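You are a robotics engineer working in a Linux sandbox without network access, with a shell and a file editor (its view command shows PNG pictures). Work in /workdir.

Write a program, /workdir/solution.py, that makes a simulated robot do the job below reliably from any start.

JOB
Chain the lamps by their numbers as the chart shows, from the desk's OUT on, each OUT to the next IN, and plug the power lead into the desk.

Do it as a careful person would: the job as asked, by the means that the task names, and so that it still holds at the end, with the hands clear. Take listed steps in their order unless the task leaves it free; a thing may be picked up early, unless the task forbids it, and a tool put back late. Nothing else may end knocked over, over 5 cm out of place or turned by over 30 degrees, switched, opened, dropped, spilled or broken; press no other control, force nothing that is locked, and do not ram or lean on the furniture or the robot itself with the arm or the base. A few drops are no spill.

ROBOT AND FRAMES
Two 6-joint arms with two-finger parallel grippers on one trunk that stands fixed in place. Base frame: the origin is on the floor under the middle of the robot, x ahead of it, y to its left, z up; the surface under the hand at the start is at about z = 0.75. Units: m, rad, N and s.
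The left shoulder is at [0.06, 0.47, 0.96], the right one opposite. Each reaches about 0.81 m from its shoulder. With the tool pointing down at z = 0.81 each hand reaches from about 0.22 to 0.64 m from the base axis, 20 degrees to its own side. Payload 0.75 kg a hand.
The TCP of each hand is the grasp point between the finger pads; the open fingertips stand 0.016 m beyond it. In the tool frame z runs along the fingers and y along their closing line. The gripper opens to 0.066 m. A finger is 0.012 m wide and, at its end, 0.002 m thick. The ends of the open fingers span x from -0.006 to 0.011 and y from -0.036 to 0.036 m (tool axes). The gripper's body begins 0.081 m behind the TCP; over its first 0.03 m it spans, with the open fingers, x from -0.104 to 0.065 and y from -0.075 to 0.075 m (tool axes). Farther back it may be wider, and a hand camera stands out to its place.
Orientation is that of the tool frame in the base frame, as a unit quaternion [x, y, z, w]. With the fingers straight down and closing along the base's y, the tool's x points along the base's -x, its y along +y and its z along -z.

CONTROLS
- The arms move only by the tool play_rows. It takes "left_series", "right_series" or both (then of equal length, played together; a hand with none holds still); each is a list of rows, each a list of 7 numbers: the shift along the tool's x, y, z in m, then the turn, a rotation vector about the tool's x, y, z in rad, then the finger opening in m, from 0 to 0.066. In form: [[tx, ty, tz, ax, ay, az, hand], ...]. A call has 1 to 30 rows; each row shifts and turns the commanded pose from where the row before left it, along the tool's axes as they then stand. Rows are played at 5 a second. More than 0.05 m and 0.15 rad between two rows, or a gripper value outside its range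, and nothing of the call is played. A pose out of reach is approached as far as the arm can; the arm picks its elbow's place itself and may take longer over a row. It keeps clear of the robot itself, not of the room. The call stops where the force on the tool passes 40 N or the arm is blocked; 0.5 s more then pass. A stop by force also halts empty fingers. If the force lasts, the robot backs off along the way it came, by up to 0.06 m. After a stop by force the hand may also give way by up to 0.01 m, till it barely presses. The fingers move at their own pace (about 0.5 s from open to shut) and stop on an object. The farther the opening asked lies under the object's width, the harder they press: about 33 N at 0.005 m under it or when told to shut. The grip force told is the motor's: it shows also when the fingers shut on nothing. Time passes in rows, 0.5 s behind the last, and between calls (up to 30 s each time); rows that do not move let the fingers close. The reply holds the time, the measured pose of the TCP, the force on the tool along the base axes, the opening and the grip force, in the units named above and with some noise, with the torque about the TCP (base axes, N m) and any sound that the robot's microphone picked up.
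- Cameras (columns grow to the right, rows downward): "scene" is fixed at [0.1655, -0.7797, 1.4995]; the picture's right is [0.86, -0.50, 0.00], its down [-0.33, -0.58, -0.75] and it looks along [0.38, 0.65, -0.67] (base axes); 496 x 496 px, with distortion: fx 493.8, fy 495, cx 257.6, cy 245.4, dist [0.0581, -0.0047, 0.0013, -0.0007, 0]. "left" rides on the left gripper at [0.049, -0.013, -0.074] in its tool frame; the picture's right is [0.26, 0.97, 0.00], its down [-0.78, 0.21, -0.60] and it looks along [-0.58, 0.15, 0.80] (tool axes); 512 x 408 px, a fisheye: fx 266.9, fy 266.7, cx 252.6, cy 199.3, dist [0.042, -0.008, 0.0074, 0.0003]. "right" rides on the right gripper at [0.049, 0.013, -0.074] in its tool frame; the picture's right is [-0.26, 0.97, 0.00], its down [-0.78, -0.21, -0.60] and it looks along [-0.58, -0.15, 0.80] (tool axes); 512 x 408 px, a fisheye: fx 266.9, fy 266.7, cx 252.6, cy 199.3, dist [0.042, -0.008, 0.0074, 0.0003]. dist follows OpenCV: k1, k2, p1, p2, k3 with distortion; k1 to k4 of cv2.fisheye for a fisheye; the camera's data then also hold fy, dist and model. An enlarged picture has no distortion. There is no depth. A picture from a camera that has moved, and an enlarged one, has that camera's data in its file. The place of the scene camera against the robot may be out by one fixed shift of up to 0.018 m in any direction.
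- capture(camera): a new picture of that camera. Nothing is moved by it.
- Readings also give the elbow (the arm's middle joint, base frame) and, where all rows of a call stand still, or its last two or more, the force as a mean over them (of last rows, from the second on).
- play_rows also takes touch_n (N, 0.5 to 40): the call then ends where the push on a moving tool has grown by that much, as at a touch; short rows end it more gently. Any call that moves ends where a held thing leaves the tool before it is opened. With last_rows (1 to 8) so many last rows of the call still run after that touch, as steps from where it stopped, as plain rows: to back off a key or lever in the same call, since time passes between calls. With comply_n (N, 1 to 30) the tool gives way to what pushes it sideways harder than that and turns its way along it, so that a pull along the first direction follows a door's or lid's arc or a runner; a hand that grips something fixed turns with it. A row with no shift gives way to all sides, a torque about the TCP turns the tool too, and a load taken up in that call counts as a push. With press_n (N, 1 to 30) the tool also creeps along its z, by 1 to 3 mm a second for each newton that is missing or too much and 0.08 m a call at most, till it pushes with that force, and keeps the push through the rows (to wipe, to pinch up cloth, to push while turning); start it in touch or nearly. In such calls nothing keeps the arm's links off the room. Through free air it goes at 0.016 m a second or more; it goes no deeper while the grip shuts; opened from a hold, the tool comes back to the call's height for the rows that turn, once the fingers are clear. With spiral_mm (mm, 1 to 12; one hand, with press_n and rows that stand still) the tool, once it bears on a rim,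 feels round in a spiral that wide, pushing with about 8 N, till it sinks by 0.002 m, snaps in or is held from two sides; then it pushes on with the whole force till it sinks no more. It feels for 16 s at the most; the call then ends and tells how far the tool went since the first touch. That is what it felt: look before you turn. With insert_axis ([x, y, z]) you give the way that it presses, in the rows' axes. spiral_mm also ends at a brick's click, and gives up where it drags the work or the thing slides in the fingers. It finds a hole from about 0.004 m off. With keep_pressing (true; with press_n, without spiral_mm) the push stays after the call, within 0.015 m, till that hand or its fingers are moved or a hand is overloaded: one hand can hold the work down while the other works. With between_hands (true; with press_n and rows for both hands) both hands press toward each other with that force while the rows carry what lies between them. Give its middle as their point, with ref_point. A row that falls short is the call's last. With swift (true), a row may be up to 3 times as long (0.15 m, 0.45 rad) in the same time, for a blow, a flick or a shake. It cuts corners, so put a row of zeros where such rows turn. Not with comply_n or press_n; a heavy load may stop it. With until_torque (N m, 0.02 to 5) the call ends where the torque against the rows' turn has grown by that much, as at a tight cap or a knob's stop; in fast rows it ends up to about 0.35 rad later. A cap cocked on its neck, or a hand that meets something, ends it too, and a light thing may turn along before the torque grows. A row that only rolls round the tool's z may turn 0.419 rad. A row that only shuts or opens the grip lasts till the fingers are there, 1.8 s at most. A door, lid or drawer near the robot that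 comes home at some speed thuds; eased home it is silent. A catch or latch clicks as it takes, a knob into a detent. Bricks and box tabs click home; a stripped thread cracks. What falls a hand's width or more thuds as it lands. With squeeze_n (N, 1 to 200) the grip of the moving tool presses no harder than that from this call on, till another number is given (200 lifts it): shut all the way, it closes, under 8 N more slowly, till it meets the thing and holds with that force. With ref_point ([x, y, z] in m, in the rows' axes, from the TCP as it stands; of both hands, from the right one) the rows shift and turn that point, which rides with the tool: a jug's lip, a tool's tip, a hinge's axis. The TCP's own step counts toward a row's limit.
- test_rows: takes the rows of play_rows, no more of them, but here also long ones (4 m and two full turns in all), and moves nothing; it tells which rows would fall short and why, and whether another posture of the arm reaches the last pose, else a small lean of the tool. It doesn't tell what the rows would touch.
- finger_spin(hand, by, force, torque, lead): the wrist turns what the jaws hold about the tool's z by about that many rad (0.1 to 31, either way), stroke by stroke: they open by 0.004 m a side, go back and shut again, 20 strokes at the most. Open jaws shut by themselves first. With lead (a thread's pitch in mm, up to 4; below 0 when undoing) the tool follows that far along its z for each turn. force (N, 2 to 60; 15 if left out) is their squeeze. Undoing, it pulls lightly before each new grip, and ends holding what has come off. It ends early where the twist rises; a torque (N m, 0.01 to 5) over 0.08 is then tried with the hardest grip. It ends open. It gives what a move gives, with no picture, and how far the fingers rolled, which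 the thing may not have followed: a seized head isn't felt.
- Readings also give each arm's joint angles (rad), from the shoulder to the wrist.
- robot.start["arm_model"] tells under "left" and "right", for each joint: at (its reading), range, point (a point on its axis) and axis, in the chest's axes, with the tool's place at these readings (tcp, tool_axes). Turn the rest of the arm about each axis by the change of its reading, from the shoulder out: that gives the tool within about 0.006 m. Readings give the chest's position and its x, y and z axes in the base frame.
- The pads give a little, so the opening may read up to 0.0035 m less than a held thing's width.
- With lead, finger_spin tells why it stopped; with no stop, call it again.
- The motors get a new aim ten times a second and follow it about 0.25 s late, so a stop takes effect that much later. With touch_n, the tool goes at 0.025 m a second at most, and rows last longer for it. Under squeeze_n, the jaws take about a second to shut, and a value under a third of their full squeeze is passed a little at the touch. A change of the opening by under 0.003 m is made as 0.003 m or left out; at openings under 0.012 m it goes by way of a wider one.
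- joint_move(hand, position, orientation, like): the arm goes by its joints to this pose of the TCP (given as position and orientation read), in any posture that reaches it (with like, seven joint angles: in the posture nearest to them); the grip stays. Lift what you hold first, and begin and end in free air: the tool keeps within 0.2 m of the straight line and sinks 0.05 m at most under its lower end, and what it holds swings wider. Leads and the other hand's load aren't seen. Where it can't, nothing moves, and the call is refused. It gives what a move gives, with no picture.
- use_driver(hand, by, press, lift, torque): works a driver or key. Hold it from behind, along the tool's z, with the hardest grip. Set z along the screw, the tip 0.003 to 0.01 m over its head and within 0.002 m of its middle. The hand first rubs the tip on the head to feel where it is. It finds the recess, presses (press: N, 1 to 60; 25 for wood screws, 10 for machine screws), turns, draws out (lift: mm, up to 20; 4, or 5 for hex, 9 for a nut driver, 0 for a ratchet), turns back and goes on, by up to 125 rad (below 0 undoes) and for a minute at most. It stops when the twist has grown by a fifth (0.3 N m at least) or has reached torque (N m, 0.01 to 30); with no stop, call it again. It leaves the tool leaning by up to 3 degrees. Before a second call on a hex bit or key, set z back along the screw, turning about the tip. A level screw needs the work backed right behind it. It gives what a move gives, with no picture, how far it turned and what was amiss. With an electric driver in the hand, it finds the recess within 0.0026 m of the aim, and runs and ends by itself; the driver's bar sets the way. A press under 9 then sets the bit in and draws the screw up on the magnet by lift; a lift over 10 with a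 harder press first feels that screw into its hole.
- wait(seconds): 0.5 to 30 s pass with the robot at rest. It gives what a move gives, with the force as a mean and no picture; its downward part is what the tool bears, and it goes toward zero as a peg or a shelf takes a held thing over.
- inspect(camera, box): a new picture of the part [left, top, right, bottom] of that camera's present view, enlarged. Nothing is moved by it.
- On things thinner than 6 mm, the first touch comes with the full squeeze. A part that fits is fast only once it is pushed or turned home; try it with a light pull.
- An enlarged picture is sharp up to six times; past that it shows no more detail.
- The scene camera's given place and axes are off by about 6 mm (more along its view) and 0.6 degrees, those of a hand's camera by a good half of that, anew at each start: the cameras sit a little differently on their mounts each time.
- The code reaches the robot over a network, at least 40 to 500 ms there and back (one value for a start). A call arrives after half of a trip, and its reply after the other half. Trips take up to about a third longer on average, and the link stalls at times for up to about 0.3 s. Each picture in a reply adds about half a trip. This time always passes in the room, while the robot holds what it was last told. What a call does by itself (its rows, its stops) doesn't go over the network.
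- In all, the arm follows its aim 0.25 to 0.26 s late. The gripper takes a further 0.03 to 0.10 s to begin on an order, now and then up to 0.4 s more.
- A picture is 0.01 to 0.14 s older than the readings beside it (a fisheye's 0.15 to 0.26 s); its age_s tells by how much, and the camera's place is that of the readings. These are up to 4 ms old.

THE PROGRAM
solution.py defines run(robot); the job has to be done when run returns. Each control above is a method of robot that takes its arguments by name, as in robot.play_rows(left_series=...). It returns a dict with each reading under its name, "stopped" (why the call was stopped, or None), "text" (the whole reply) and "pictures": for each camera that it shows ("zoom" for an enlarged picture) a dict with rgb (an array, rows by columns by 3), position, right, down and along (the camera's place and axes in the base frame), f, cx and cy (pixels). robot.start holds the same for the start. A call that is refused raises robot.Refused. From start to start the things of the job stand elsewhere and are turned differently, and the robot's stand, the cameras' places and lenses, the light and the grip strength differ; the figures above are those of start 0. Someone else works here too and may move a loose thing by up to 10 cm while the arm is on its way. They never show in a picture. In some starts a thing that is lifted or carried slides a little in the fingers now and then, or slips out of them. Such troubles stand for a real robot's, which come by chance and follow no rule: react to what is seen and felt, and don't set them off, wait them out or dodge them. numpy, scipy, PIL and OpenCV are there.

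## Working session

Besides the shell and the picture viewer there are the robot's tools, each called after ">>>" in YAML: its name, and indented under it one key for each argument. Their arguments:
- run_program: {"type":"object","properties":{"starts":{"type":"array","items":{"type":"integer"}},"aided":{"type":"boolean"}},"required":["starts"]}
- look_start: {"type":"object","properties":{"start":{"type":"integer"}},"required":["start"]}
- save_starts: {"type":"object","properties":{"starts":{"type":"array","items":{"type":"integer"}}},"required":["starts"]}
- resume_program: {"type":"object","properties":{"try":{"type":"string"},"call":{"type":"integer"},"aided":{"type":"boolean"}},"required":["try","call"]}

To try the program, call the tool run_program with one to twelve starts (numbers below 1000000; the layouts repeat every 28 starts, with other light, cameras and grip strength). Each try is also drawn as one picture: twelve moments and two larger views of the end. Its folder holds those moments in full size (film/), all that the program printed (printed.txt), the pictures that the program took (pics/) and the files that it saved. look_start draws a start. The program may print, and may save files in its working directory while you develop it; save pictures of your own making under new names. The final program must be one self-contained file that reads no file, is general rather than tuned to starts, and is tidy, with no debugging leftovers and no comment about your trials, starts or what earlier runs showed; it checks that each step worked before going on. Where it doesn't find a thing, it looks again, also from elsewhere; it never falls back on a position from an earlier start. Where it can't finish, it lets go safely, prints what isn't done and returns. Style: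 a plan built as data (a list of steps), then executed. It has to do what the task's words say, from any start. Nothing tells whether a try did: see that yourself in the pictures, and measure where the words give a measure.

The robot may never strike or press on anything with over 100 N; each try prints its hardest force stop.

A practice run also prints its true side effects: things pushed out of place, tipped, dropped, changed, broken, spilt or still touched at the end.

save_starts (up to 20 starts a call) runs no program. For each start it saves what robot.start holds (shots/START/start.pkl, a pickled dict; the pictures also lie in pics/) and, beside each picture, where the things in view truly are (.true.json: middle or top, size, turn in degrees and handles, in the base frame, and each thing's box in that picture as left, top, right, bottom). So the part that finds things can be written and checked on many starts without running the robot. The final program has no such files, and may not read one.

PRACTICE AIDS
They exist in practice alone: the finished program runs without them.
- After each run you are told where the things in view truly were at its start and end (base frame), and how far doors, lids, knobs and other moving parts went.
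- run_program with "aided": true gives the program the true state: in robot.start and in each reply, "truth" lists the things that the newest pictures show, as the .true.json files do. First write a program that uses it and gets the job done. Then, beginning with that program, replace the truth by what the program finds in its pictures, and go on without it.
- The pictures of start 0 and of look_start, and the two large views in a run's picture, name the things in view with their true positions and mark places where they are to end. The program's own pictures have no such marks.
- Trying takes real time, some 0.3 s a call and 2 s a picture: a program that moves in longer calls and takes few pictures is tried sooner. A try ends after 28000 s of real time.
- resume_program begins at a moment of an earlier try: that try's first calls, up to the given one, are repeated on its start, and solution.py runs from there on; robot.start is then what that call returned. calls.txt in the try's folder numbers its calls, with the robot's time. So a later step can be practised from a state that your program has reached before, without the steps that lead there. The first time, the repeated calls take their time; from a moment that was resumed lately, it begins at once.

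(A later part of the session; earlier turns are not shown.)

```bash
cd /workdir && wc -l src/*.py dev.py && cat src/a_base.py src/b_hand.py
```

```text
  262 src/a_base.py
  227 src/b_hand.py
  299 src/c_rig.py
  273 src/d_plugs.py
  194 src/e_dock.py
  443 src/f_job.py
   94 dev.py
 1792 total
"""Chain the lamps from the desk's OUT by their numbers, then plug in the power lead.

Everything is found with the hand cameras. Lamps, plugs and fingertips are located by
fitting their known outlines to edges in the pictures. The lamps also serve as the gauge
on which each arm learns how far its true pose lies from its readings.
"""
from copy import copy
from dataclasses import dataclass, field, replace
from itertools import product

import cv2
import numpy as np
from scipy.ndimage import gaussian_filter1d, map_coordinates
from scipy.optimize import linear_sum_assignment
from scipy.spatial.transform import Rotation

MM = 0.001
DEG = np.pi / 180
X, Y, Z = np.eye(3)
BENCH = 0.75
WIDE_OPEN = 66 * MM


class Failure(Exception):
    """A step didn't work; the message says why."""


# ---------------------------------------------------------------- geometry

def turn(vector):
    return cv2.Rodrigues(np.asarray(vector, float))[0]


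def frame(position=(0, 0, 0), rotation=np.eye(3)):
    pose = np.eye(4)
    pose[:3, :3], pose[:3, 3] = rotation, position
    return pose


def motion(six):
    """The pose of a shift and a rotation vector."""
    return frame(six[:3], turn(six[3:]))


def inverse(pose):
    return frame(-pose[:3, :3].T @ pose[:3, 3], pose[:3, :3].T)


def between(first, second):
    """Shift and rotation vector from one pose to another, in the axes of the first."""
    pose = inverse(first) @ second
    return np.r_[pose[:3, 3], Rotation.from_matrix(pose[:3, :3]).as_rotvec()]


def place(pose, points):
    return np.asarray(points) @ pose[:3, :3].T + pose[:3, 3]


def shifted(pose, shift):
    return frame(pose[:3, 3] + shift, pose[:3, :3])


def level(position, yaw=0.0):
    return frame(position, turn(Z * yaw))


def heading(pose):
    return np.arctan2(pose[1, 0], pose[0, 0])


def pointing(position, tilt, yaw=0.0):
    """A tool pose with the fingers down, leaning ahead by tilt, turned about z by yaw."""
    return frame(position, turn(Z * yaw) @ turn(-Y * tilt) @ np.diag([-1.0, 1.0, -1.0]))


def unit_vector(vector):
    return vector / np.linalg.norm(vector, axis=-1, keepdims=True)


def corners(low, high):
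    return np.array(list(product(*zip(low, high))))


def lattice(*halves, step=1.0):
    """Points of a grid round the origin; its half sizes and its step are in millimetres."""
    return np.array(list(product(*[np.arange(-half, half + step / 2, step) for half in halves]))) * MM


def pierces(eye, points, low, high):
    """Which of the lines from the eye through the points pass through a box."""
    steps = (np.array([low, high])[:, None] - eye) / (points - eye + 1e-12)
    return steps.min(axis=0).max(axis=1) < steps.max(axis=0).min(axis=1)


# ---------------------------------------------------------------- pictures

def sample(image, pixels):
    """Interpolated values of a one-channel image at pixels given as column, row."""
    return map_coordinates(image, [pixels[..., 1], pixels[..., 0]], order=1, mode="nearest")


class View:
    """A picture with the pose of its camera and of the tool that carries it."""

    def __init__(self, picture):
        self.rgb = np.asarray(picture["rgb"], np.float32)
        self.grey = self.rgb.mean(axis=2)
        self.size = np.array(self.grey.shape[::-1])
        self.focal = np.array([picture["f"], picture.get("fy", picture["f"])])
        self.centre = np.array([picture["cx"], picture["cy"]])
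        self.fisheye = np.array(picture["dist"]) if picture.get("model") == "fisheye" else None
        axes = np.column_stack([picture[name] for name in ("right", "down", "along")])
        self.pose = frame(picture["position"], Rotation.from_matrix(axes).as_matrix())
        self.joints = self.tool = self.blocked = None

    @property
    def eye(self):
        return self.pose[:3, 3]

    def project(self, points):
        local = place(inverse(self.pose), points)
        across, depth = local[..., :2], local[..., 2:]
        if self.fisheye is None:
            return across / np.maximum(depth, MM) * self.focal + self.centre
        radius = np.maximum(np.linalg.norm(across, axis=-1, keepdims=True), 1e-9)
        angle = np.arctan2(radius, depth)
        bent = angle * np.polyval(np.r_[self.fisheye[::-1], 1], angle ** 2)
        return across / radius * bent * self.focal + self.centre

    def on_level(self, pixels, height):
        """Where the rays through these pixels meet a level plane."""
        across = (np.asarray(pixels, float) - self.centre) / self.focal
        if self.fisheye is not None:
            across = cv2.fisheye.undistortPoints(across[None], np.eye(3), self.fisheye)[0]
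        rays = np.c_[across, np.ones(len(across))] @ self.pose[:3, :3].T
        return self.eye + rays * ((height - self.eye[2]) / np.minimum(rays[:, 2:], -1e-3))

    def shows(self, pixels, border=4):
        """Which pixels lie in the picture and not behind a finger."""
        inside = np.all((pixels > border) & (pixels < self.size - 1 - border), axis=-1)
        return inside & (sample(self.blocked, pixels) == 0)

    def outline(self, points):
        """Mask of the convex body that has these corners."""
        mask = np.zeros(self.grey.shape, np.uint8)
        pixels = np.clip(self.project(points), -4000, 4000)
        cv2.fillConvexPoly(mask, cv2.convexHull(np.round(pixels).astype(np.int32)), 1)
        return mask


# ---------------------------------------------------------------- fitting outlines to edges
# An outline is an array with one row for each sample: its point, the edge's direction
# there, the direction in which the image's value is to fall, and 1 if any change will do.

def segment(start, end, falling, count, span=0.75):
    start, end = np.asarray(start, float), np.asarray(end, float)
    shares = 0.5 + np.linspace(-span, span, count)[:, None] / 2
    rest = np.r_[unit_vector(end - start), falling, 0]
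    return np.c_[start + (end - start) * shares, np.tile(rest, (count, 1))]


def rectangle(centre, first, second, sign=1, count=5):
    """A rectangle with these half sides, bright inside (sign 1) or dark inside (-1)."""
    sides = ((first, second), (-first, second), (second, first), (-second, first))
    return np.vstack([segment(centre + out - along, centre + out + along,
                              sign * unit_vector(out), count) for out, along in sides])


def edge_normals(view, pose, edges):
    """Pixels of an outline's samples, their normals, and the pixels a millimetre along these."""
    pixels = view.project(place(pose, edges[:, :3]))
    tangent = view.project(place(pose, edges[:, :3] + edges[:, 3:6] * MM)) - pixels
    falling = view.project(place(pose, edges[:, :3] + edges[:, 6:9] * MM)) - pixels
    normals = unit_vector(np.c_[-tangent[:, 1], tangent[:, 0]] + 1e-12)
    scale = np.sum(normals * falling, axis=1)
    return pixels, normals * np.sign(scale)[:, None], np.abs(scale)


def find_edges(view, image, pixels, normals, any_change, reach, least):
    """The steepest fall of the image along each normal, and whether it is a clear one."""
    extent = np.ceil(reach.max()) + 3
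    offsets = np.arange(-extent, extent + 0.1, 0.5)
    lines = pixels[:, None] + normals[:, None] * offsets[:, None]

    def falls(layer):
        return -2 * gaussian_filter1d(sample(layer, lines), 1.6, axis=1, order=1)

    fall = falls(image)
    if any_change.any():
        change = np.linalg.norm([falls(view.rgb[..., layer]) for layer in range(3)], axis=0) / 1.5
        fall[any_change] = change[any_change]
    nearness = 1 - 0.3 * (offsets / reach[:, None]) ** 2
    best = np.where(np.abs(offsets) <= reach[:, None], fall * nearness, -1e3).argmax(axis=1)
    before, peak, after = (fall[np.arange(len(best)), best + step] for step in (-1, 0, 1))
    bend = np.minimum(before - 2 * peak + after, -1e-6)
    found = offsets[best] + 0.5 * np.clip(0.5 * (before - after) / bend, -1, 1)
    clear = (peak > least) & (peak >= before - 0.3) & (peak >= after - 0.3)
    return pixels + normals * found[:, None], clear


def best_shift(view, image, pose, edges, shifts, depth=1.5 * MM, enough=50, toll=0.0):
    """The pose, among some shifted ones, whose outline shows most contrast, and that contrast.

    Each millimetre of shift costs the toll.
    """
    points = place(pose, edges[:, :3])[None] + shifts[:, None]
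    across = edges[:, 6:9] @ pose[:3, :3].T * depth
    high, low = view.project(points - across), view.project(points + across)
    contrast = sample(image, high) - sample(image, low)
    if edges[:, 9].any():
        change = [sample(layer, high) - sample(layer, low) for layer in view.rgb.transpose(2, 0, 1)]
        contrast = np.where(edges[:, 9], np.linalg.norm(change, axis=0) / 1.5, contrast)
    contrast = np.clip(contrast / enough, -1, 1) * (view.shows(high) & view.shows(low))
    scores = contrast.mean(axis=1) - toll * np.linalg.norm(shifts, axis=1) / MM
    return shifted(pose, shifts[scores.argmax()]), scores.max()


@dataclass
class Fit:
    pose: np.ndarray
    agreeing: np.ndarray    # which samples lie on an edge
    visible: np.ndarray     # which samples the picture could show
    weights: np.ndarray     # the picture alone asks for weights @ between(pose, x) = target
    target: np.ndarray

    @property
    def share(self):
        return self.agreeing.sum() / max(self.visible.sum(), 1)


def fit_outline(view, image, pose, outline, spread, reaches, prior=None, least=4.0):
    """Refine a pose till outline(pose) lies on the image's edges.

    spread gives the standard deviations round the prior pose, along and about its axes;
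    reaches gives, round by round, how many millimetres off an edge is looked for.
    """
    prior = pose if prior is None else prior
    stiffness = np.diag(1 / np.asarray(spread, float))
    for reach in reaches:
        edges = outline(pose)
        pixels, normals, scale = edge_normals(view, pose, edges)
        visible = view.shows(pixels) & (scale > 0.25)
        window = np.clip(scale * reach, 1.5, 40)
        found, clear = find_edges(view, image, pixels, normals, edges[:, 9] > 0, window, least)
        noise = np.maximum(0.6, 0.2 * scale)
        for _ in range(3):
            points = edges[:, :3]
            pixels = view.project(place(pose, points))
            miss = np.sum((found - pixels) * normals, axis=1)
            slope = np.column_stack([
                np.sum((view.project(place(pose, points + axis * 1e-5)) - pixels) * normals, axis=1)
                for axis in (X, Y, Z)]) / 1e-5
            trust = (visible & clear) / (1 + (miss / (0.4 * window)) ** 2) / noise
            rows = np.c_[slope, np.cross(points, slope)] * trust[:, None]
            change = np.linalg.lstsq(np.vstack([rows, stiffness]),
                                     np.r_[miss * trust, -stiffness @ between(prior, pose)],
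                                     rcond=None)[0]
            pose = pose @ motion(change)
    basis, weights = np.linalg.qr(rows)
    agreeing = visible & clear & (np.abs(miss) < np.maximum(1.0, 0.5 * scale))
    return Fit(pose, agreeing, visible, weights, basis.T @ (miss * trust - rows @ change))


# ---------------------------------------------------------------- a hand and its arm

MOVING_JOINTS = [0, 1, 3, 4, 5, 6]
FINGER_END = 16 * MM
FINGER_SPAN = (-1.1 * MM, 9.2 * MM)     # along the tool's x, at the finger's end
FINGER_TAPER = (-0.19, 0.23, 0.34)      # growth ahead, behind and outward, up from its end
FINGER_SPLAY = 0.1                      # how its inner face draws back, up from its end
GRIPPER_HULL = np.vstack([corners((-23, -75, -111), (23, 75, -81)),        # the fingers' rail
                          corners((-104, -25, -125), (-60, 25, -81)),      # the bracket ahead
                          corners((35, -28, -95), (65, 28, -62))]) * MM    # the camera
# How far a joint's aim may lie from the joint before friction lets it move: middle, half width.
SLACK_MIDDLE = np.array([0.0, -8.0, 3.8, -2.0, -3.0, 0.0]) * 1e-3
SLACK_HALF = np.array([2.5, 14.3, 7.3, 2.5, 3.5, 2.0]) * 1e-3
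JOINT_STIFFNESS = np.array([65.0, 250.0, 350.0, 48.0, 150.0, 15.0])     # N m a radian


def finger_outline(opening):
    (ahead, behind), (lead, trail, flare) = FINGER_SPAN, FINGER_TAPER
    parts = []
    for side in (1, -1):
        front = np.array([ahead, side * opening / 2, FINGER_END])
        back = np.array([behind, side * opening / 2, FINGER_END])
        parts += [segment(front, back, -Z, 6, 0.6),
                  segment(front, front + np.array([lead, 0, -1]) * 24 * MM, side * Y, 8),
                  segment(back, back + np.array([trail, side * flare, -1]) * 24 * MM, -X, 8)]
    return np.vstack(parts)


def finger_body(opening, side, length, margin):
    """Corners of a finger's sections from its end up, grown by a margin."""
    (ahead, behind), (lead, trail, flare) = FINGER_SPAN, FINGER_TAPER
    sections = []
    for up in np.linspace(0, length, 6):
        low = (ahead + lead * up - margin, opening / 2 + FINGER_SPLAY * up - margin,
               FINGER_END - up)
        high = (behind + trail * up + margin, opening / 2 + flare * up + margin,
                FINGER_END - up + margin)
        sections.append(corners(low, high) * (1, side, 1))
    return np.vstack(sections)


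class Hand:
    """One arm. Its methods take and give true poses, as far as it has learnt them."""

    def __init__(self, robot, name):
        self.robot, self.name = robot, name
        self.side = 1 if name == "left" else -1
        start, model = robot.start, robot.start["arm_model"][name]
        chest = frame(start["chest position"], np.array(start["chest axes"]).T)
        self.rest = np.array(model["at"])[MOVING_JOINTS]
        self.limits = np.array(model["range"])[MOVING_JOINTS].T
        self.pivots = place(chest, np.array(model["point"])[MOVING_JOINTS])
        self.axes = unit_vector(np.array(model["axis"])[MOVING_JOINTS]) @ chest[:3, :3].T
        axes = Rotation.from_matrix(np.array(model["tool_axes"]).T).as_matrix()
        self.rest_pose = chest @ frame(model["tcp"], axes)
        self.camera_view = View(start["pictures"][name])
        self.given_mount = inverse(self.rest_pose) @ self.camera_view.pose
        self.mount = self.given_mount
        self.errors = np.zeros(15)      # joint offsets, tool offset, shift of the arm's foot
        self.aim = self.rest_pose       # the commanded pose
        self.drift = np.zeros(3)        # what a slow approach has learnt to add to the aim
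        self.opening = WIDE_OPEN
        self.heard_snap = False
        self.note(start)

    # -- kinematics

    def chain(self, joints):
        """The tool's pose as the motors tell it, and its Jacobian."""
        pose, axes, pivots = np.eye(4), [], []
        for axis, pivot, angle in zip(self.axes, self.pivots, joints - self.rest):
            axes.append(pose[:3, :3] @ axis)
            pivots.append(place(pose, pivot))
            rotation = turn(axis * angle)
            pose = pose @ frame(pivot - rotation @ pivot, rotation)
        pose = pose @ self.rest_pose
        return pose, np.vstack([np.cross(axes, pose[:3, 3] - pivots).T, np.transpose(axes)])

    def solve(self, pose, joints):
        """Joint angles near the given ones at which the motors tell this pose."""
        for _ in range(40):
            reached, jacobian = self.chain(joints)
            miss = (between(reached, pose).reshape(2, 3) @ reached[:3, :3].T).ravel()
            if np.abs(miss).max() < 1e-5:
                break
            change = np.linalg.solve(jacobian.T @ jacobian + 1e-5 * np.eye(6), jacobian.T @ miss)
            joints = joints + change / max(1.0, np.abs(change).max() / 0.3)
        return joints

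    def true_pose(self, joints, errors=None):
        errors = self.errors if errors is None else errors
        return shifted(self.chain(joints + errors[:6])[0] @ motion(errors[6:12]), errors[12:])

    def true_joints(self, pose, joints):
        bare = shifted(pose, -self.errors[12:]) @ inverse(motion(self.errors[6:12]))
        return self.solve(bare, joints + self.errors[:6]) - self.errors[:6]

    @property
    def pose(self):
        return self.true_pose(self.joints)

    def ease(self, pose):
        """How well the arm works at a pose: 1 freely, 0 stretched or with its wrist straight."""
        ahead, aside = pose[:2, 3] - self.pivots[0, :2]
        swing = -self.side * np.arctan2(aside, ahead)
        joints = self.true_joints(pose, np.array([swing, 0.3, 1.6, 0.0, 0.8, swing]))
        if np.abs(between(self.true_pose(joints), pose)).max() > MM:
            return -1.0
        elbow, roll, bend = joints[2:5]
        to_limits = np.min([joints - self.limits[0], self.limits[1] - joints])
        return min(1.0, (elbow - 0.4) / 0.7, (bend - 0.1) / 0.2, (1.5 - abs(roll)) / 0.4,
                   to_limits / 0.25)

    def note(self, reply):
        """Take in the readings of a reply."""
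        rotation = Rotation.from_quat(reply[f"{self.name}_orientation"]).as_matrix()
        self.joints = self.solve(frame(reply[f"{self.name}_position"], rotation),
                                 np.array(reply[f"{self.name}_joint angles"])[MOVING_JOINTS])
        self.gap = reply[f"{self.name}_finger_gap"]
        self.force = np.array(reply[f"{self.name}_contact_force"])
        self.heard_snap |= "snap" in str(reply.get("heard"))

    # -- moving

    def rows_to(self, aims, pace):
        """Rows that lead the aim along straight lines through these poses."""
        rows = []
        for aim in aims:
            whole = between(self.aim, aim)
            count = int(max(1, np.ceil(np.linalg.norm(whole[:3]) / pace),
                            np.ceil(np.linalg.norm(whole[3:]) / 0.12)))
            rows += [[*(turn(-whole[3:] * index / count) @ whole[:3] / count),
                      *(whole[3:] / count), self.opening] for index in range(count)]
            self.aim = aim
        return rows

    def play(self, rows):
        """Play rows; tells why they fell short or were stopped, or None."""
        for first in range(0, len(rows), 30):
            series = [[float(value) for value in row] for row in rows[first:first + 30]]
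            reply = self.robot.play_rows(**{f"{self.name}_series": series})
            self.note(reply)
            if reply["stopped"] or "out of reach" in reply["text"]:
                self.aim = self.chain(self.joints)[0]
                return reply["stopped"] or "out of reach"
        return None

    @staticmethod
    def lead(goal, start):
        """Joint aims that bring the joints from start to goal against their friction."""
        return goal + SLACK_MIDDLE + SLACK_HALF * np.tanh((goal - start) / 1.2e-3)

    def move(self, *poses, pace=0.04):
        """Go through the poses along straight lines."""
        aims, joints, last = [], self.joints, self.pose
        for pose in poses:
            whole = between(last, pose)
            for share in np.linspace(0.2, 1, 5):
                before, joints = joints, self.true_joints(last @ motion(whole * share), joints)
            aims.append(self.chain(self.lead(joints, before))[0])
            last = pose
        self.drift = np.zeros(3)
        stopped = self.play(self.rows_to(aims, pace))
        if stopped:
            raise Failure(f"the {self.name} arm didn't arrive ({stopped})")

    def aim_for(self, pose, force=None, point=None):
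        """The aim at which the tool rests at a pose, pushing with a force at a point."""
        goal = self.true_joints(pose, self.joints)
        if force is None:
            return shifted(self.chain(self.lead(goal, self.joints))[0], self.drift)
        start = self.true_joints(shifted(pose, -0.01 * unit_vector(force)), goal)
        torques = self.chain(goal)[1].T @ np.r_[force, np.cross(point - pose[:3, 3], force)]
        return shifted(self.chain(self.lead(goal, start) + torques / JOINT_STIFFNESS)[0], self.drift)

    def glide(self, pose, learn=0.0):
        """A slow, short step; a share of what it misses by is added to the next ones."""
        stopped = self.play(self.rows_to([self.aim_for(pose)], 6 * MM))
        if stopped:
            raise Failure(f"the {self.name} arm didn't arrive ({stopped})")
        self.drift = self.drift + learn * np.clip(pose[:3, 3] - self.pose[:3, 3], -8 * MM, 8 * MM)

    def relax(self):
        """Stop pushing, without moving."""
        self.play(self.rows_to([self.chain(self.joints + SLACK_MIDDLE)[0]], 10 * MM))

    def grip(self, opening):
        self.opening = opening
        self.play([[0, 0, 0, 0, 0, 0, opening]])

    # -- seeing

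    def look(self, point=None, half=110):
        """A whole picture, or an enlarged one of the part round a point."""
        if point is None:
            view = View(self.robot.capture(camera=self.name)["pictures"][self.name])
        else:
            self.camera_view.pose = self.pose @ self.mount
            middle = np.clip(self.camera_view.project(point), half, self.camera_view.size - half)
            box = [int(value) for value in (*(middle - half), *(middle + half))]
            view = View(self.robot.inspect(camera=self.name, box=box)["pictures"]["zoom"])
        self.joints = view.joints = self.solve(view.pose @ inverse(self.given_mount), self.joints)
        self.locate(view)
        view.blocked = self.finger_mask(view, 1) | self.finger_mask(view, -1)
        return view

    def finger_mask(self, view, side):
        return view.outline(place(view.tool, finger_body(self.gap, side, 70 * MM, 0.7 * MM)))

    def locate(self, view):
        view.tool = self.true_pose(view.joints)
        view.pose = view.tool @ self.mount

    def find_fingers(self):
        """Measure where the camera truly sits against the fingers; tells whether it worked."""
        view = self.look(place(self.pose, (4 * MM, 0, 8 * MM)), half=135)
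        view.blocked[:] = 0
        image, edges = 1.5 * np.minimum(view.rgb.max(axis=2), 110), finger_outline(self.gap)
        shifts = lattice(8, 8, 12) @ view.tool[:3, :3].T
        rough = best_shift(view, image, view.tool, edges, shifts, depth=MM)[0]
        fit = fit_outline(view, image, rough, lambda _: edges, [3 * MM] * 3 + [0.2 * DEG] * 3,
                          (1.5, 1, 0.6), prior=view.tool)
        if fit.share > 0.7:
            self.mount = inverse(fit.pose) @ view.pose
        return fit.share > 0.7
```

```bash
cd /workdir && cat src/e_dock.py
```

```text
# ---------------------------------------------------------------- holding a plug and pushing it home

# What the fingers read when shut on a plug: least, most if it lies on its side, most.
HELD_GAPS = (13.0 * MM, 14.9 * MM, 17.5 * MM)
HELD_SPREAD = np.r_[2.5 * MM, MM, 2.5 * MM, 1.5 * DEG, 4 * DEG, 1.5 * DEG]
STAND_OFF = 30 * MM
LONGEST_LAG = 74 * MM       # the arm counts as blocked when its aim leads by more
PUSHES = (8, 10, 12, 14, 16, 19, 22, 25, 28, 31, 34)
HARDEST_READING = 35        # the robot backs off by itself a little above this force
NUDGES = np.array([(0, 0), (0, 0), (0, 0.9), (0, -0.9), (0.8, 0), (-0.8, 0), (0, 1.8),
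                   (0, -1.8)]) * MM


@dataclass(frozen=True)
class Grasp:
    """How a hand takes a plug by its sides."""
    hand: Hand
    tilt: float                 # how far the fingers lean towards the plug's tip
    skew: float = 0.0           # a turn against the plug, which the shutting fingers take out
    along: float = -17 * MM     # where on the body the fingers end
    snug: bool = False          # less open and higher up, to miss cords beside the plug

    @property
    def opening(self):
        return (25 + 14 * abs(np.sin(self.skew)) if self.snug else 34) * MM

    @property
    def pose(self):
        """The tool's pose in the plug's frame."""
        height = ((-1.0 if self.snug else -4.8) + 5.15 * np.sin(self.tilt)) * MM
        return (pointing((self.along, 0, height), self.tilt, self.skew)
                @ frame((-np.mean(FINGER_SPAN), 0, -FINGER_END)))

    @property
    def shut(self):
        """The grasp once the fingers have turned the plug their way."""
        return replace(self, skew=np.pi * round(self.skew / np.pi))


class Hold:
    """A plug in a hand."""

    def __init__(self, grasp, plug):
        self.grasp, self.hand, self.plug = grasp.shut, grasp.hand, plug
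        pinched = place(inverse(self.hand.pose) @ plug.pose, X * grasp.along) * (1, 0, 1)
        # The plug's pose in the tool's frame.
        self.seat = frame(pinched, self.grasp.pose[:3, :3].T) @ frame(-X * grasp.along)
        self.covered = False
        self.check()

    @property
    def pose(self):
        return self.hand.pose @ self.seat

    @property
    def on_its_side(self):
        return self.hand.gap < HELD_GAPS[1]

    def tool_for(self, plug_pose):
        return plug_pose @ inverse(self.seat)

    def check(self):
        if not HELD_GAPS[0] < self.hand.gap < HELD_GAPS[2]:
            raise Failure(f"the fingers don't hold the {self.plug.colour} plug by its sides")

    def fit(self, view, search, with_tip):
        plug = self.plug
        plug.pose = view.tool @ self.seat
        if plug.colour == POWER:
            plug.shift(view, search, with_tip)
            return plug.refine(view, HELD_SPREAD * 0.6, (1.5, 1, 0.6, 0.5), with_tip=with_tip)
        plug.shift(view, search)
        rough = plug.pose
        plug.refine(view, HELD_SPREAD, (1.5, 1))
        return plug.refine(view, HELD_SPREAD, (0.8, 0.5, 0.4), rough, with_tip=with_tip,
                           any_change=True)

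    def look(self, with_tip=True):
        """Measure how the plug sits in the fingers; gives the picture with the plug masked."""
        self.check()
        plug = self.plug
        view = self.hand.look(place(self.pose, -X * 2 * MM), half=95)
        fingers = view.blocked
        if plug.colour != POWER:    # a coloured plug stands out against the farther finger
            view.blocked = self.hand.finger_mask(view, np.sign(self.hand.mount[1, 3]))
        view.blocked = view.blocked | other_cords(view, plug.colour, HUES)
        seen = self.fit(view, (6, 1, 1), with_tip)
        if not seen or plug.quality < 0.7:
            plug.pose = view.tool @ self.seat
            self.seat = inverse(view.tool) @ plug.search_slid(view, self.grasp.along)
            seen = self.fit(view, (2, 1, 1), with_tip)
        if not seen:
            raise Failure(f"the {plug.colour} plug isn't seen in the fingers")
        self.seat = inverse(view.tool) @ plug.pose
        self.covered = plug.is_covered(view, self.grasp.along - 4 * MM)
        view.blocked = fingers
        plug.hide(view)
        return view


class Docking:
    """Leads a held plug into a socket, by pictures that show both."""

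    def __init__(self, hold, socket):
        self.hold, self.hand, self.socket = hold, hold.hand, socket
        self.mouth = socket.pose
        self.length = hold.plug.tip[1, 0]
        self.hand.heard_snap = False

    @property
    def tip(self):
        """Where the plug's tip is, from the middle of the socket's mouth."""
        return place(inverse(self.mouth) @ self.hold.pose, X * self.length)

    def tool_at(self, depth, across=(0, 0)):
        return self.hold.tool_for(self.mouth @ frame((depth - self.length, *across)))

    def observe(self, search=3, with_tip=True):
        """Measure the plug and the socket anew; tells whether the socket was seen."""
        view = self.hold.look(with_tip)
        edges = self.socket.outline(10)
        edges[:, :3] -= self.socket.centre
        rough = best_shift(view, view.grey, self.mouth, edges,
                           lattice(search, search, 0, step=0.5), depth=0.7 * MM)[0]
        spread = np.r_[3 * MM, 3 * MM, MM if search < 5 else 2 * MM, [0.3 * DEG] * 3]
        fit = fit_outline(view, view.grey, rough, lambda _: edges, spread, (1, 0.6, 0.5))
        seen = fit.share > 0.6 and fit.agreeing.sum() >= 12
        if seen:
            self.mouth = frame(fit.pose[:3, 3], self.mouth[:3, :3])
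        return seen

    def press(self, depth, across, force):
        """Lean on the plug; past the arm's longest lag the socket takes some force sideways."""
        pose = self.tool_at(depth, across)
        point = place(self.mouth, (depth - 4 * MM, *across))
        for share in np.arange(0, 0.71, 0.05):
            push = force * (self.mouth[:3, 0] - share * self.hand.side * self.mouth[:3, 1])
            aim = self.hand.aim_for(pose, push, point)
            lag = between(self.hand.chain(self.hand.joints)[0], aim)[:3]
            if np.linalg.norm(lag) < LONGEST_LAG:
                break
        return self.hand.play(self.hand.rows_to([aim], 6 * MM))

    def line_up(self, across):
        """Bring the tip close before the mouth, each joint moving the way it will go on."""
        for depth, learn in ((-15, 0.9), (-10, 0.6)):
            self.hand.glide(self.tool_at(depth * MM, across), learn)
        for depth in (-6, -4.5, -3.5, -3.5):
            self.hand.glide(self.tool_at(depth * MM, across), 0.5)
            self.observe(with_tip=not self.socket.round)
            if np.abs(self.tip[1:] - across).max() < MM:
                break

    def enter(self, across):
        """Press lightly; tells whether the tip seems to have gone into the mouth."""
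        self.hand.glide(self.tool_at(-MM, across))
        for depth, force in ((1, 2), (2, 5)):
            self.press(depth * MM, across, force)
        self.observe(search=4, with_tip=False)
        return self.tip[0] > -2 * MM and np.abs(self.tip[1:]).max() < 2 * MM

    def push_home(self):
        """Push harder and harder; tells whether the plug is home. The unit may slide meanwhile."""
        for force in PUSHES:
            stopped = self.press(self.tip[0] + 2 * MM, self.tip[1:], force)
            if self.hand.heard_snap or stopped or np.linalg.norm(self.hand.force) > HARDEST_READING:
                break
        self.hand.relax()
        if self.hand.heard_snap:
            self.mouth = self.mouth @ frame((self.tip[0] - self.length, self.tip[1], 0))
        elif not self.observe(search=6, with_tip=False):
            depth = np.clip(self.tip[0], 0, self.length / 2)
            self.mouth = self.mouth @ frame((self.tip[0] - depth, self.tip[1], 0))
        self.socket.unit.pose[:2, 3] += (self.mouth - self.socket.pose)[:2, 3]
        return self.tip[0] > self.length - MM

    def draw_back(self):
        """Take the tip straight out of the mouth and back to where the whole socket shows."""
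        for _ in range(3):
            if self.tip[0] > -2 * MM:
                self.press(self.tip[0] - 4 * MM, self.tip[1:], -3)
        self.hand.glide(self.tool_at(-STAND_OFF))

    def run(self):
        self.hand.glide(self.tool_at(-STAND_OFF))
        for across in NUDGES:
            if not self.observe(search=14):
                raise Failure("the socket isn't seen past the plug")
            self.line_up(across)
            if self.enter(across) and self.push_home():
                return
            self.draw_back()
        raise Failure("the plug didn't click into the socket")
```

```bash
cd /workdir && cat src/f_job.py
```

```text
# ---------------------------------------------------------------- the job

# Tilts and skews of a grasp, the most wanted first. A steeper hand would meet a lamp's head.
DOCKING_TILTS = np.array([18, 22, 26, 30, 35]) * DEG
CARRYING_TILTS = np.array([18, 8, 0, 26, 35]) * DEG
SKEWS = np.array([0, 22, -22]) * DEG
TRAVEL_HEIGHT = 0.82
CORD_SWING = 0.11       # the length over which a cord bends when its plug is moved aside
TIPPING_ROLL = 54 * DEG
ATTEMPTS = 12


@dataclass
class Step:
    """Put a plug of some colour into a socket."""
    title: str
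    socket: Socket
    colour: str
    side: int = 0       # of two loose plugs: 1 for the left one, -1 for the right one


def easiest(options, ease):
    """The first option that is easy, or else the least hard one, with its ease."""
    best = (None, -np.inf)
    for option in options:
        value = ease(option)
        if value > best[1]:
            best = (option, value)
        if value >= 1:
            break
    return best


class Job:
    def __init__(self, robot):
        self.hands = [Hand(robot, "left"), Hand(robot, "right")]
        self.rig = Rig(self.hands)
        self.working = None     # the hand that is over the bench
        self.last_seen = {}     # for each colour, about where its loose plugs lay
        self.plan = []

    # -- getting about

    def travel(self, hand, pose, pace=0.04):
        """Go to a pose, clear of all that lies on the bench, with the other hand out of the way."""
        if self.working not in (None, hand):
            self.park(self.working)
        self.working = hand
        ends = [shifted(end, Z * (TRAVEL_HEIGHT - end[2, 3]))
                for end in (hand.pose, pose) if end[2, 3] < TRAVEL_HEIGHT]
        hand.move(*ends, pose, pace=pace)

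    def park(self, hand):
        self.working = None
        self.travel(hand, pointing((0.30, 0.40 * hand.side, 1.0), 0))
        self.working = None

    def hand_at(self, y):
        return self.hands[0] if y > 0 else self.hands[1]

    def view_from(self, hand, position, tilt, *part):
        """A picture from about this place, as far as the arm takes it with ease."""
        options = [pointing(position + Y * hand.side * aside, tilt + lean * DEG)
                   for aside in (0, 0.04, 0.08, 0.12) for lean in (0, -10, 10, -20)]
        hand.opening = WIDE_OPEN
        self.travel(hand, easiest(options, lambda pose: hand.ease(pose) + 0.3)[0])
        return hand.look(*part)

    # -- finding the lamps and the desk

    def find_fingers(self, hand):
        for x, y in ((0.27, 0.16), (0.25, 0.30), (0.30, 0.08), (0.22, 0.22)):
            self.travel(hand, pointing((x, y * hand.side, 0.95), 0))
            if hand.find_fingers():
                return
        raise Failure(f"the {hand.name} camera doesn't show its fingers")

    def find_row(self, hand):
        """About how far ahead the lamps' fronts stand."""
        if self.rig.units:
            return self.rig.front
        for x, y in ((0.36, 0.12), (0.36, 0.32), (0.42, 0.10), (0.30, 0.10)):
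            view = self.view_from(hand, np.array([x, y * hand.side, 1.02]), 30 * DEG)
            labels = label_places(view)
            if labels:
                return np.median(labels, axis=0)[0] - LABEL_CENTRE[0]
        raise Failure("no lamp is seen")

    def scan_row(self, hand, back, height, first):
        """Pass along the hand's half of the row till nothing more is to be found there."""
        front = self.find_row(hand)
        for y in hand.side * np.arange(first, 0.62, 0.11):
            view = self.view_from(hand, np.array([front - back, y, height]), 30 * DEG)
            self.rig.sight_lamps(hand, view)
            if self.rig.lamps and not self.rig.desk:
                self.rig.sight_desk(hand, view)
            outermost = max((unit.pose[1, 3] * hand.side for unit in self.rig.units), default=0)
            if y * hand.side > outermost + (0.05 if self.rig.desk else 0.2):
                break

    def survey(self):
        for hand in self.hands:
            self.park(hand)
        for back, height, first in ((0.07, 0.89, 0.03), (0.085, 0.90, 0.08), (0.055, 0.91, 0.05)):
            for hand in self.hands:
                if hand.mount is hand.given_mount:
                    self.find_fingers(hand)
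                self.scan_row(hand, back, height, first)
            if len(self.rig.lamps) == LAMP_COUNT and self.rig.desk:
                return
        raise Failure(f"{len(self.rig.lamps)} lamps and {'a' if self.rig.desk else 'no'} desk are seen")

    def sweep(self, count):
        """The y's from which the bench before the whole row is overlooked."""
        ys = [socket.pose[1, 3] for socket in self.rig.sockets]
        return np.linspace(min(ys) + 0.02, max(ys) + 0.02, count)

    def calibrate(self):
        """See the row once more, with the arms about as they are when they take plugs."""
        for y in self.sweep(6):
            hand = self.hand_at(y)
            view = self.view_from(hand, np.array([self.rig.front - 0.11, y, 0.92]), 0)
            self.rig.sight_again(hand, view)

    # -- finding plugs

    def overlook(self, x, y, height=1.0):
        """The map of the bench round a place."""
        middle = np.array([min(x, self.rig.front - 0.105), y, BENCH])
        view = self.view_from(self.hand_at(y), np.array([middle[0] - 0.055, y, height]), 8 * DEG,
                              middle, 120)
        for socket in self.rig.sockets:
            if socket.lead:
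                Plug(socket.lead, socket.pose).hide(view)
        return Overview(view, self.rig.front)

    def find_leads(self):
        """Note where each lead lies."""
        found = {}
        for back, count in ((0.10, 5), (0.21, 5), (0.13, 8)):
            for y in self.sweep(count)[::-1]:
                overview = self.overlook(self.rig.front - back, y)
                for plug in (plug for colour in LEAD_COLOURS for plug in overview.plugs(colour)):
                    if plug.quality > 0.6:
                        found.setdefault(plug.colour, []).append(plug.middle[:2])
            if len(found) >= LAMP_COUNT:
                self.last_seen = {colour: np.median(at, axis=0) for colour, at in found.items()}
                return
        raise Failure(f"only {len(found)} leads are seen")

    def find_plugs(self, step, overview):
        """The loose plugs of a step's lead, each with the map that shows it."""
        taken = sum(socket.lead == step.colour for socket in self.rig.sockets)
        wanted = 1 if step.colour == POWER else 2 - taken
        x, y = self.last_seen.get(step.colour, step.socket.pose[:2, 3] + (-0.1, 0.06))
        places = [(x, y), (x - 0.06, y + 0.07, 0.96), (x - 0.06, y - 0.07, 0.96)]
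        places += [(self.rig.front - back, along) for back in (0.10, 0.21)
                   for along in sorted(self.sweep(5), key=lambda along: abs(along - y))]
        found = []
        for index, position in enumerate([None, *places]):
            overview = self.overlook(*position) if position else overview
            for plug in overview.plugs(step.colour):
                found = [entry for entry in found
                         if np.linalg.norm(entry[0].middle - plug.middle) > 22 * MM]
                if not position and abs(plug.middle[1] - overview.view.eye[1]) > 0.1:
                    continue
                found.append((plug, overview))
            found.sort(key=lambda entry: -entry[0].quality)
            clear = sum(plug.quality > 0.65 for plug, _ in found)
            if clear >= wanted or (found and index >= (3 if clear else 8)):
                found = found[:wanted]
                self.last_seen[step.colour] = np.mean([plug.middle[:2] for plug, _ in found], axis=0)
                return found
        raise Failure(f"no loose {step.colour} plug is seen")

    def find_plug(self, step, overview, side):
        """Of a lead's two plugs, the one that leaves its cord uncrossed."""
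        found = self.find_plugs(step, overview)
        leftward = sum(plug.lying[:3, 1] for plug, _ in found) + 0.5 * Y
        return max(found, key=lambda entry: side * leftward @ entry[0].middle)

    # -- choosing how to take a plug and where to put it

    def grasp_ease(self, grasp, plug_pose):
        tool = plug_pose @ grasp.pose
        if self.rig.clearance(tool, grasp.opening) < 2 * MM:
            return -1.0
        return grasp.hand.ease(tool) + 0.3

    @staticmethod
    def dock_ease(grasp, socket):
        return min(grasp.hand.ease(socket.pose @ frame(-X * back) @ grasp.shut.pose)
                   for back in (0, STAND_OFF + 10 * MM))

    def best_docker(self, socket):
        return easiest((Grasp(*way) for way in product(self.hands, DOCKING_TILTS)),
                       lambda grasp: self.dock_ease(grasp, socket))[0]

    def grasps(self, plug, overview, attempt, tilts, skews):
        """The ways to take a plug, with the fingers where least lies in their way."""
        clutter = overview.clutter(plug)

        def in_the_way(along, half):
            zone = lattice(9, half, 0, step=1.5) + X * (along - 2 * MM)
            return overview.at(clutter, place(plug.lying, zone)).mean()

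        along, snug = Grasp.along, in_the_way(Grasp.along, 24) > 0.03 or attempt % 4 == 3
        if snug:
            alongs = np.roll([-17 * MM, -24 * MM, -10 * MM], -(attempt // 2))
            along = min(alongs, key=lambda at: in_the_way(at, 12) - 0.03 * (at == alongs[0]))
        return [Grasp(hand, tilt, skew, along, snug)
                for skew in skews for hand in self.hands for tilt in tilts]

    def docking_grasp(self, plug, overview, socket, attempt):
        """A grasp that takes the plug from where it lies right into the socket, or None."""
        grasps = self.grasps(plug, overview, attempt, DOCKING_TILTS, SKEWS)
        docking = {grasp: self.dock_ease(grasp, socket) for grasp in grasps if not grasp.skew}
        grasp, ease = easiest(grasps, lambda grasp: min(
            docking[grasp.shut], self.grasp_ease(grasp, plug.lying)) - 0.3 * abs(grasp.skew))
        return grasp if ease > min(0.6 - 0.04 * attempt, max(docking.values()) - 0.2) else None

    def free_spot(self, plug, overview, ease, roll=0.0):
        """A near place, free and with ease(place) good, where the plug's cord will let it lie."""
        anchor = place(plug.lying, -X * (CORD_SWING + 16 * MM))
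        middles = plug.middle + lattice(140, 200, 0, step=10)
        middles = middles[np.linalg.norm(middles - anchor, axis=1) > 0.8 * CORD_SWING]
        yaws = np.arctan2(*(middles - anchor)[:, 1::-1].T)
        spots = np.array([level((*middle[:2], BENCH + BODY[1, 2]), yaw) @ frame(-BODY.mean(axis=0))
                          for middle, yaw in zip(middles, yaws)])
        spine = np.array([[ahead * MM, 0, 0, 1] for ahead in (6, -8, -17, -28)])
        points = (spots @ spine.T).transpose(0, 2, 1)[..., :3]
        free = cv2.distanceTransform((overview.clutter(plug) == 0).astype(np.uint8), cv2.DIST_L2, 3)
        room = np.minimum(overview.at(free * overview.CELL, points), self.rig.front - points[..., 0])
        cost = (np.linalg.norm(middles - plug.middle, axis=1) + 0.03 * np.abs(yaws)
                + 400 * np.mean(np.maximum(24 * MM - room, 0) ** 2, axis=1)
                + 0.05 * (1 - overview.at(overview.shown, points).mean(axis=1)))
        pending = [step for step in self.plan if not step.socket.lead]
        earlier = pending[:[step.colour for step in pending].index(plug.colour)]
        for socket in self.rig.sockets:
            if socket.lead or socket in [step.socket for step in earlier]:
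                urgent = socket.lead or socket is earlier[0].socket
                cost += (12 if urgent else 3) * socket.intrusion(spots)
        rolled = frame(Z * 13 * MM, turn(X * roll)) if roll else np.eye(4)
        return easiest((spots[index] @ rolled for index in np.argsort(cost)), ease)

    # -- taking and putting down

    def take(self, grasp, plug):
        """Shut the fingers on a plug, leading them by pictures."""
        hand = grasp.hand
        hand.opening = grasp.opening
        self.travel(hand, shifted(plug.lying @ frame(-X * 12 * MM), Z * 30 * MM) @ grasp.pose)
        if not plug.follow(hand.look(plug.middle, half=100), 12):
            raise Failure(f"the {plug.colour} plug isn't where it was seen")
        for height, learn in ((20, 0.9), (12, 0.6), (0, 0)):
            hand.glide(shifted(plug.lying @ grasp.pose, Z * height * MM), learn)
        if not plug.follow(hand.look(plug.middle, half=90), 5):
            raise Failure(f"the {plug.colour} plug isn't between the fingers")
        hand.grip(0.0)
        return Hold(grasp, plug)

    def pick_up(self, grasp, plug):
        """Take a plug and lift it a little, drawing it from under a cord that lies across it."""
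        hold, hand = self.take(grasp, plug), grasp.hand
        backward = -plug.lying[:3, 0]
        near_row = np.clip(plug.pose[0, 3] - self.rig.front + 35 * MM, 0, 25 * MM)
        hand.move(shifted(hand.pose, Z * 22 * MM + backward * near_row), pace=0.015)
        if not hold.on_its_side:
            hold.look()
        if hold.covered:
            hand.move(shifted(hand.pose, backward * 30 * MM), pace=0.015)
            hold.look()
        return hold

    def let_go(self, hand):
        """Open the fingers without a jerk and take them up and back."""
        hand.relax()
        hand.grip(max(26 * MM, hand.opening))
        hand.move(shifted(hand.pose, (-8 * MM, 0, 40 * MM)), pace=0.015)

    def put_down(self, hold, spot):
        hand, above = hold.hand, hold.tool_for(shifted(spot, Z * 18 * MM))
        if np.linalg.norm(above[:2, 3] - hand.pose[:2, 3]) < 60 * MM and hold.covered:
            hand.move(above, pace=0.015)
        else:
            self.travel(hand, above, pace=0.025)
        for height, learn in ((7, 0.8), (1, 0)):
            hand.glide(hold.tool_for(shifted(spot, Z * height * MM)), learn)
        self.let_go(hand)
        self.last_seen[hold.plug.colour] = spot[:2, 3]

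    def lay_free(self, hold, plug, overview):
        """Put a plug that is covered or lies on its side down nearby, free and flat."""
        rolls = (TIPPING_ROLL, -TIPPING_ROLL) if hold.on_its_side else (0,)

        def ease(spot):
            far_enough = np.linalg.norm(spot[:2, 3] - plug.pose[:2, 3]) > 35 * MM * hold.covered
            return self.grasp_ease(hold.grasp, spot) + 0.3 if far_enough else -1

        spots = [self.free_spot(plug, overview, ease, roll) for roll in rolls]
        self.put_down(hold, max(spots, key=lambda found: min(found[1], 1) - np.linalg.norm(
            found[0][:3, 3] - plug.middle))[0])

    def set_aside(self, plug, overview, attempt, onward=lambda spot: 1):
        """Move a plug to a free place at which onward(place) is good."""
        grasps = self.grasps(plug, overview, attempt, CARRYING_TILTS, (*SKEWS, np.pi))
        grasp, ease = easiest(grasps, lambda grasp: self.grasp_ease(grasp, plug.lying))
        if ease < 0.3:
            raise Failure(f"the {plug.colour} plug is out of reach")

        def ease_at(spot):
            there = onward(spot)
            return there if there < 0.3 else min(there, self.grasp_ease(grasp.shut, spot) + 0.3)

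        spot, ease = self.free_spot(plug, overview, ease_at)
        if ease < 0.3:
            raise Failure(f"there is no place for the {plug.colour} plug")
        self.put_down(self.pick_up(grasp, copy(plug)), spot)

    # -- one step

    def plug_in_the_way(self, step, overview):
        """A loose plug of another lead that this step's plug or cord would come to lie on."""
        waiting = {other.colour for other in self.plan if not other.socket.lead} - {step.colour}
        return next((plug for colour in sorted(waiting) for plug in overview.plugs(colour)
                     if plug.quality > 0.6 and step.socket.intrusion(plug.lying) > 3 * MM), None)

    def connect(self, step, attempt):
        """One round of a step: it clears the way, brings the plug within reach or plugs it in."""
        socket = step.socket
        overview = self.overlook(*socket.pose[:2, 3])
        obstacle = attempt < 5 and self.plug_in_the_way(step, overview)
        if obstacle:
            return self.set_aside(obstacle, overview, attempt)
        plug, overview = self.find_plug(step, overview, step.side * (-1 if attempt > 8 else 1))
        grasp = self.docking_grasp(plug, overview, socket, attempt)
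        if not grasp:
            docker = self.best_docker(socket)
            return self.set_aside(plug, overview, attempt,
                                  lambda spot: self.grasp_ease(docker, spot))
        hold = self.pick_up(grasp, copy(plug))
        if hold.covered or hold.on_its_side:
            return self.lay_free(hold, plug, overview)
        docking = Docking(hold, socket)
        try:
            self.travel(hold.hand, docking.tool_at(-STAND_OFF - 15 * MM, (0, 10 * MM)), pace=0.025)
            docking.run()
        except Failure:
            if hold.hand.gap > 5 * MM:
                hold.hand.glide(shifted(hold.hand.pose, -X * 20 * MM))
                self.put_down(hold, plug.lying)
                socket.unit.follow(self.look_at(socket, 0))
            raise
        socket.lead = plug.colour
        return self.let_go(hold.hand)

    def look_at(self, socket, aside):
        """A near picture of a socket and the rest of its unit."""
        hand = self.hand_at(socket.pose[1, 3])
        options = [pointing(place(socket.pose, (-back, aside, 0.06 + abs(aside))), tilt)
                   for back in (0.02, 0.04) for tilt in DOCKING_TILTS]
        hand.opening = WIDE_OPEN
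        self.travel(hand, easiest(options, lambda pose: hand.ease(pose) + 0.4)[0])
        return hand.look(place(socket.pose, (0, -socket.offset / 2, 5 * MM)), half=110)

    def is_home(self, step):
        """Whether the step's plug sits right in its socket; one that stands out is pushed again."""
        socket, standing_out = step.socket, []
        for aside in (0, -socket.offset / 2, socket.offset / 2):
            view, plug = self.look_at(socket, aside), Plug(step.colour, socket.pose)
            if not plug.follow(view, 10):
                if socket.unit.follow(view) is not None and socket.looks_empty(view):
                    socket.lead = None
                    return False
                continue
            plug.hide(view)
            unit_pose = socket.unit.follow(view)
            if unit_pose is None:
                continue
            self.home_miss = between(unit_pose @ frame(socket.centre), plug.pose)
            if self.home_miss[0] > -2.2 * MM:
                return True
            standing_out.append(plug)
        if len(standing_out) < 2:
            print(f"{step.title}: the plug was pushed home, but isn't seen clearly")
            return True
        docking = Docking(self.take(self.best_docker(socket), standing_out[0]), socket)
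        docking.observe(with_tip=False)
        docking.push_home()
        self.let_go(docking.hand)
        return docking.hand.heard_snap

    def carry_out(self, step):
        for attempt in range(ATTEMPTS):
            try:
                if not step.socket.lead:
                    self.connect(step, attempt)
                if step.socket.lead and self.is_home(step):
                    return
            except Failure as failure:
                print(f"{step.title}: {failure}")
                if self.working:
                    self.let_go(self.working)
        raise Failure(f"{step.title} couldn't be plugged")

    def make_plan(self):
        """The steps in the chart's order, each link with the lead that lies nearest to it."""
        desk = self.rig.desk
        chain = [("the desk's OUT", next(socket for socket in desk.sockets if not socket.round))]
        for number, lamp in enumerate(self.rig.numbered_lamps(), 1):
            inlet, outlet = (lamp.sockets[index] for index in np.argsort(lamp.lettering))
            chain += [(f"lamp {number}'s IN", inlet), (f"lamp {number}'s OUT", outlet)]
        links = list(zip(chain[0::2], chain[1::2]))
        middles = np.array([(start[1].pose[1, 3] + end[1].pose[1, 3]) / 2 for start, end in links])
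        colours = list(self.last_seen)
        apart = middles[:, None] - np.array([self.last_seen[colour][1] for colour in colours])
        steps = []
        for (start, end), lead in zip(links, linear_sum_assignment(apart ** 2)[1]):
            side = int(np.sign(start[1].pose[1, 3] - end[1].pose[1, 3]))
            steps += [Step(*start, colours[lead], side), Step(*end, colours[lead], -side)]
        power = next(socket for socket in desk.sockets if socket.round)
        # A step that is already done is only checked: so the chain is gone over before the power.
        return steps + steps[::-1] + [Step("the desk's power socket", power, POWER)]


def run(robot):
    job = Job(robot)
    try:
        job.survey()
        job.calibrate()
        job.find_leads()
        job.plan = job.make_plan()
        for step in job.plan:
            job.carry_out(step)
    except (Failure, robot.Refused) as failure:
        undone = dict.fromkeys(step.title for step in job.plan if not step.socket.lead)
        print(f"Stopped: {failure}. Not plugged: {', '.join(undone) or 'any socket'}.")
    for hand in job.hands:
        try:
            job.park(hand)
        except (Failure, robot.Refused) as failure:
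            print(f"The {hand.name} hand isn't parked: {failure}.")
```

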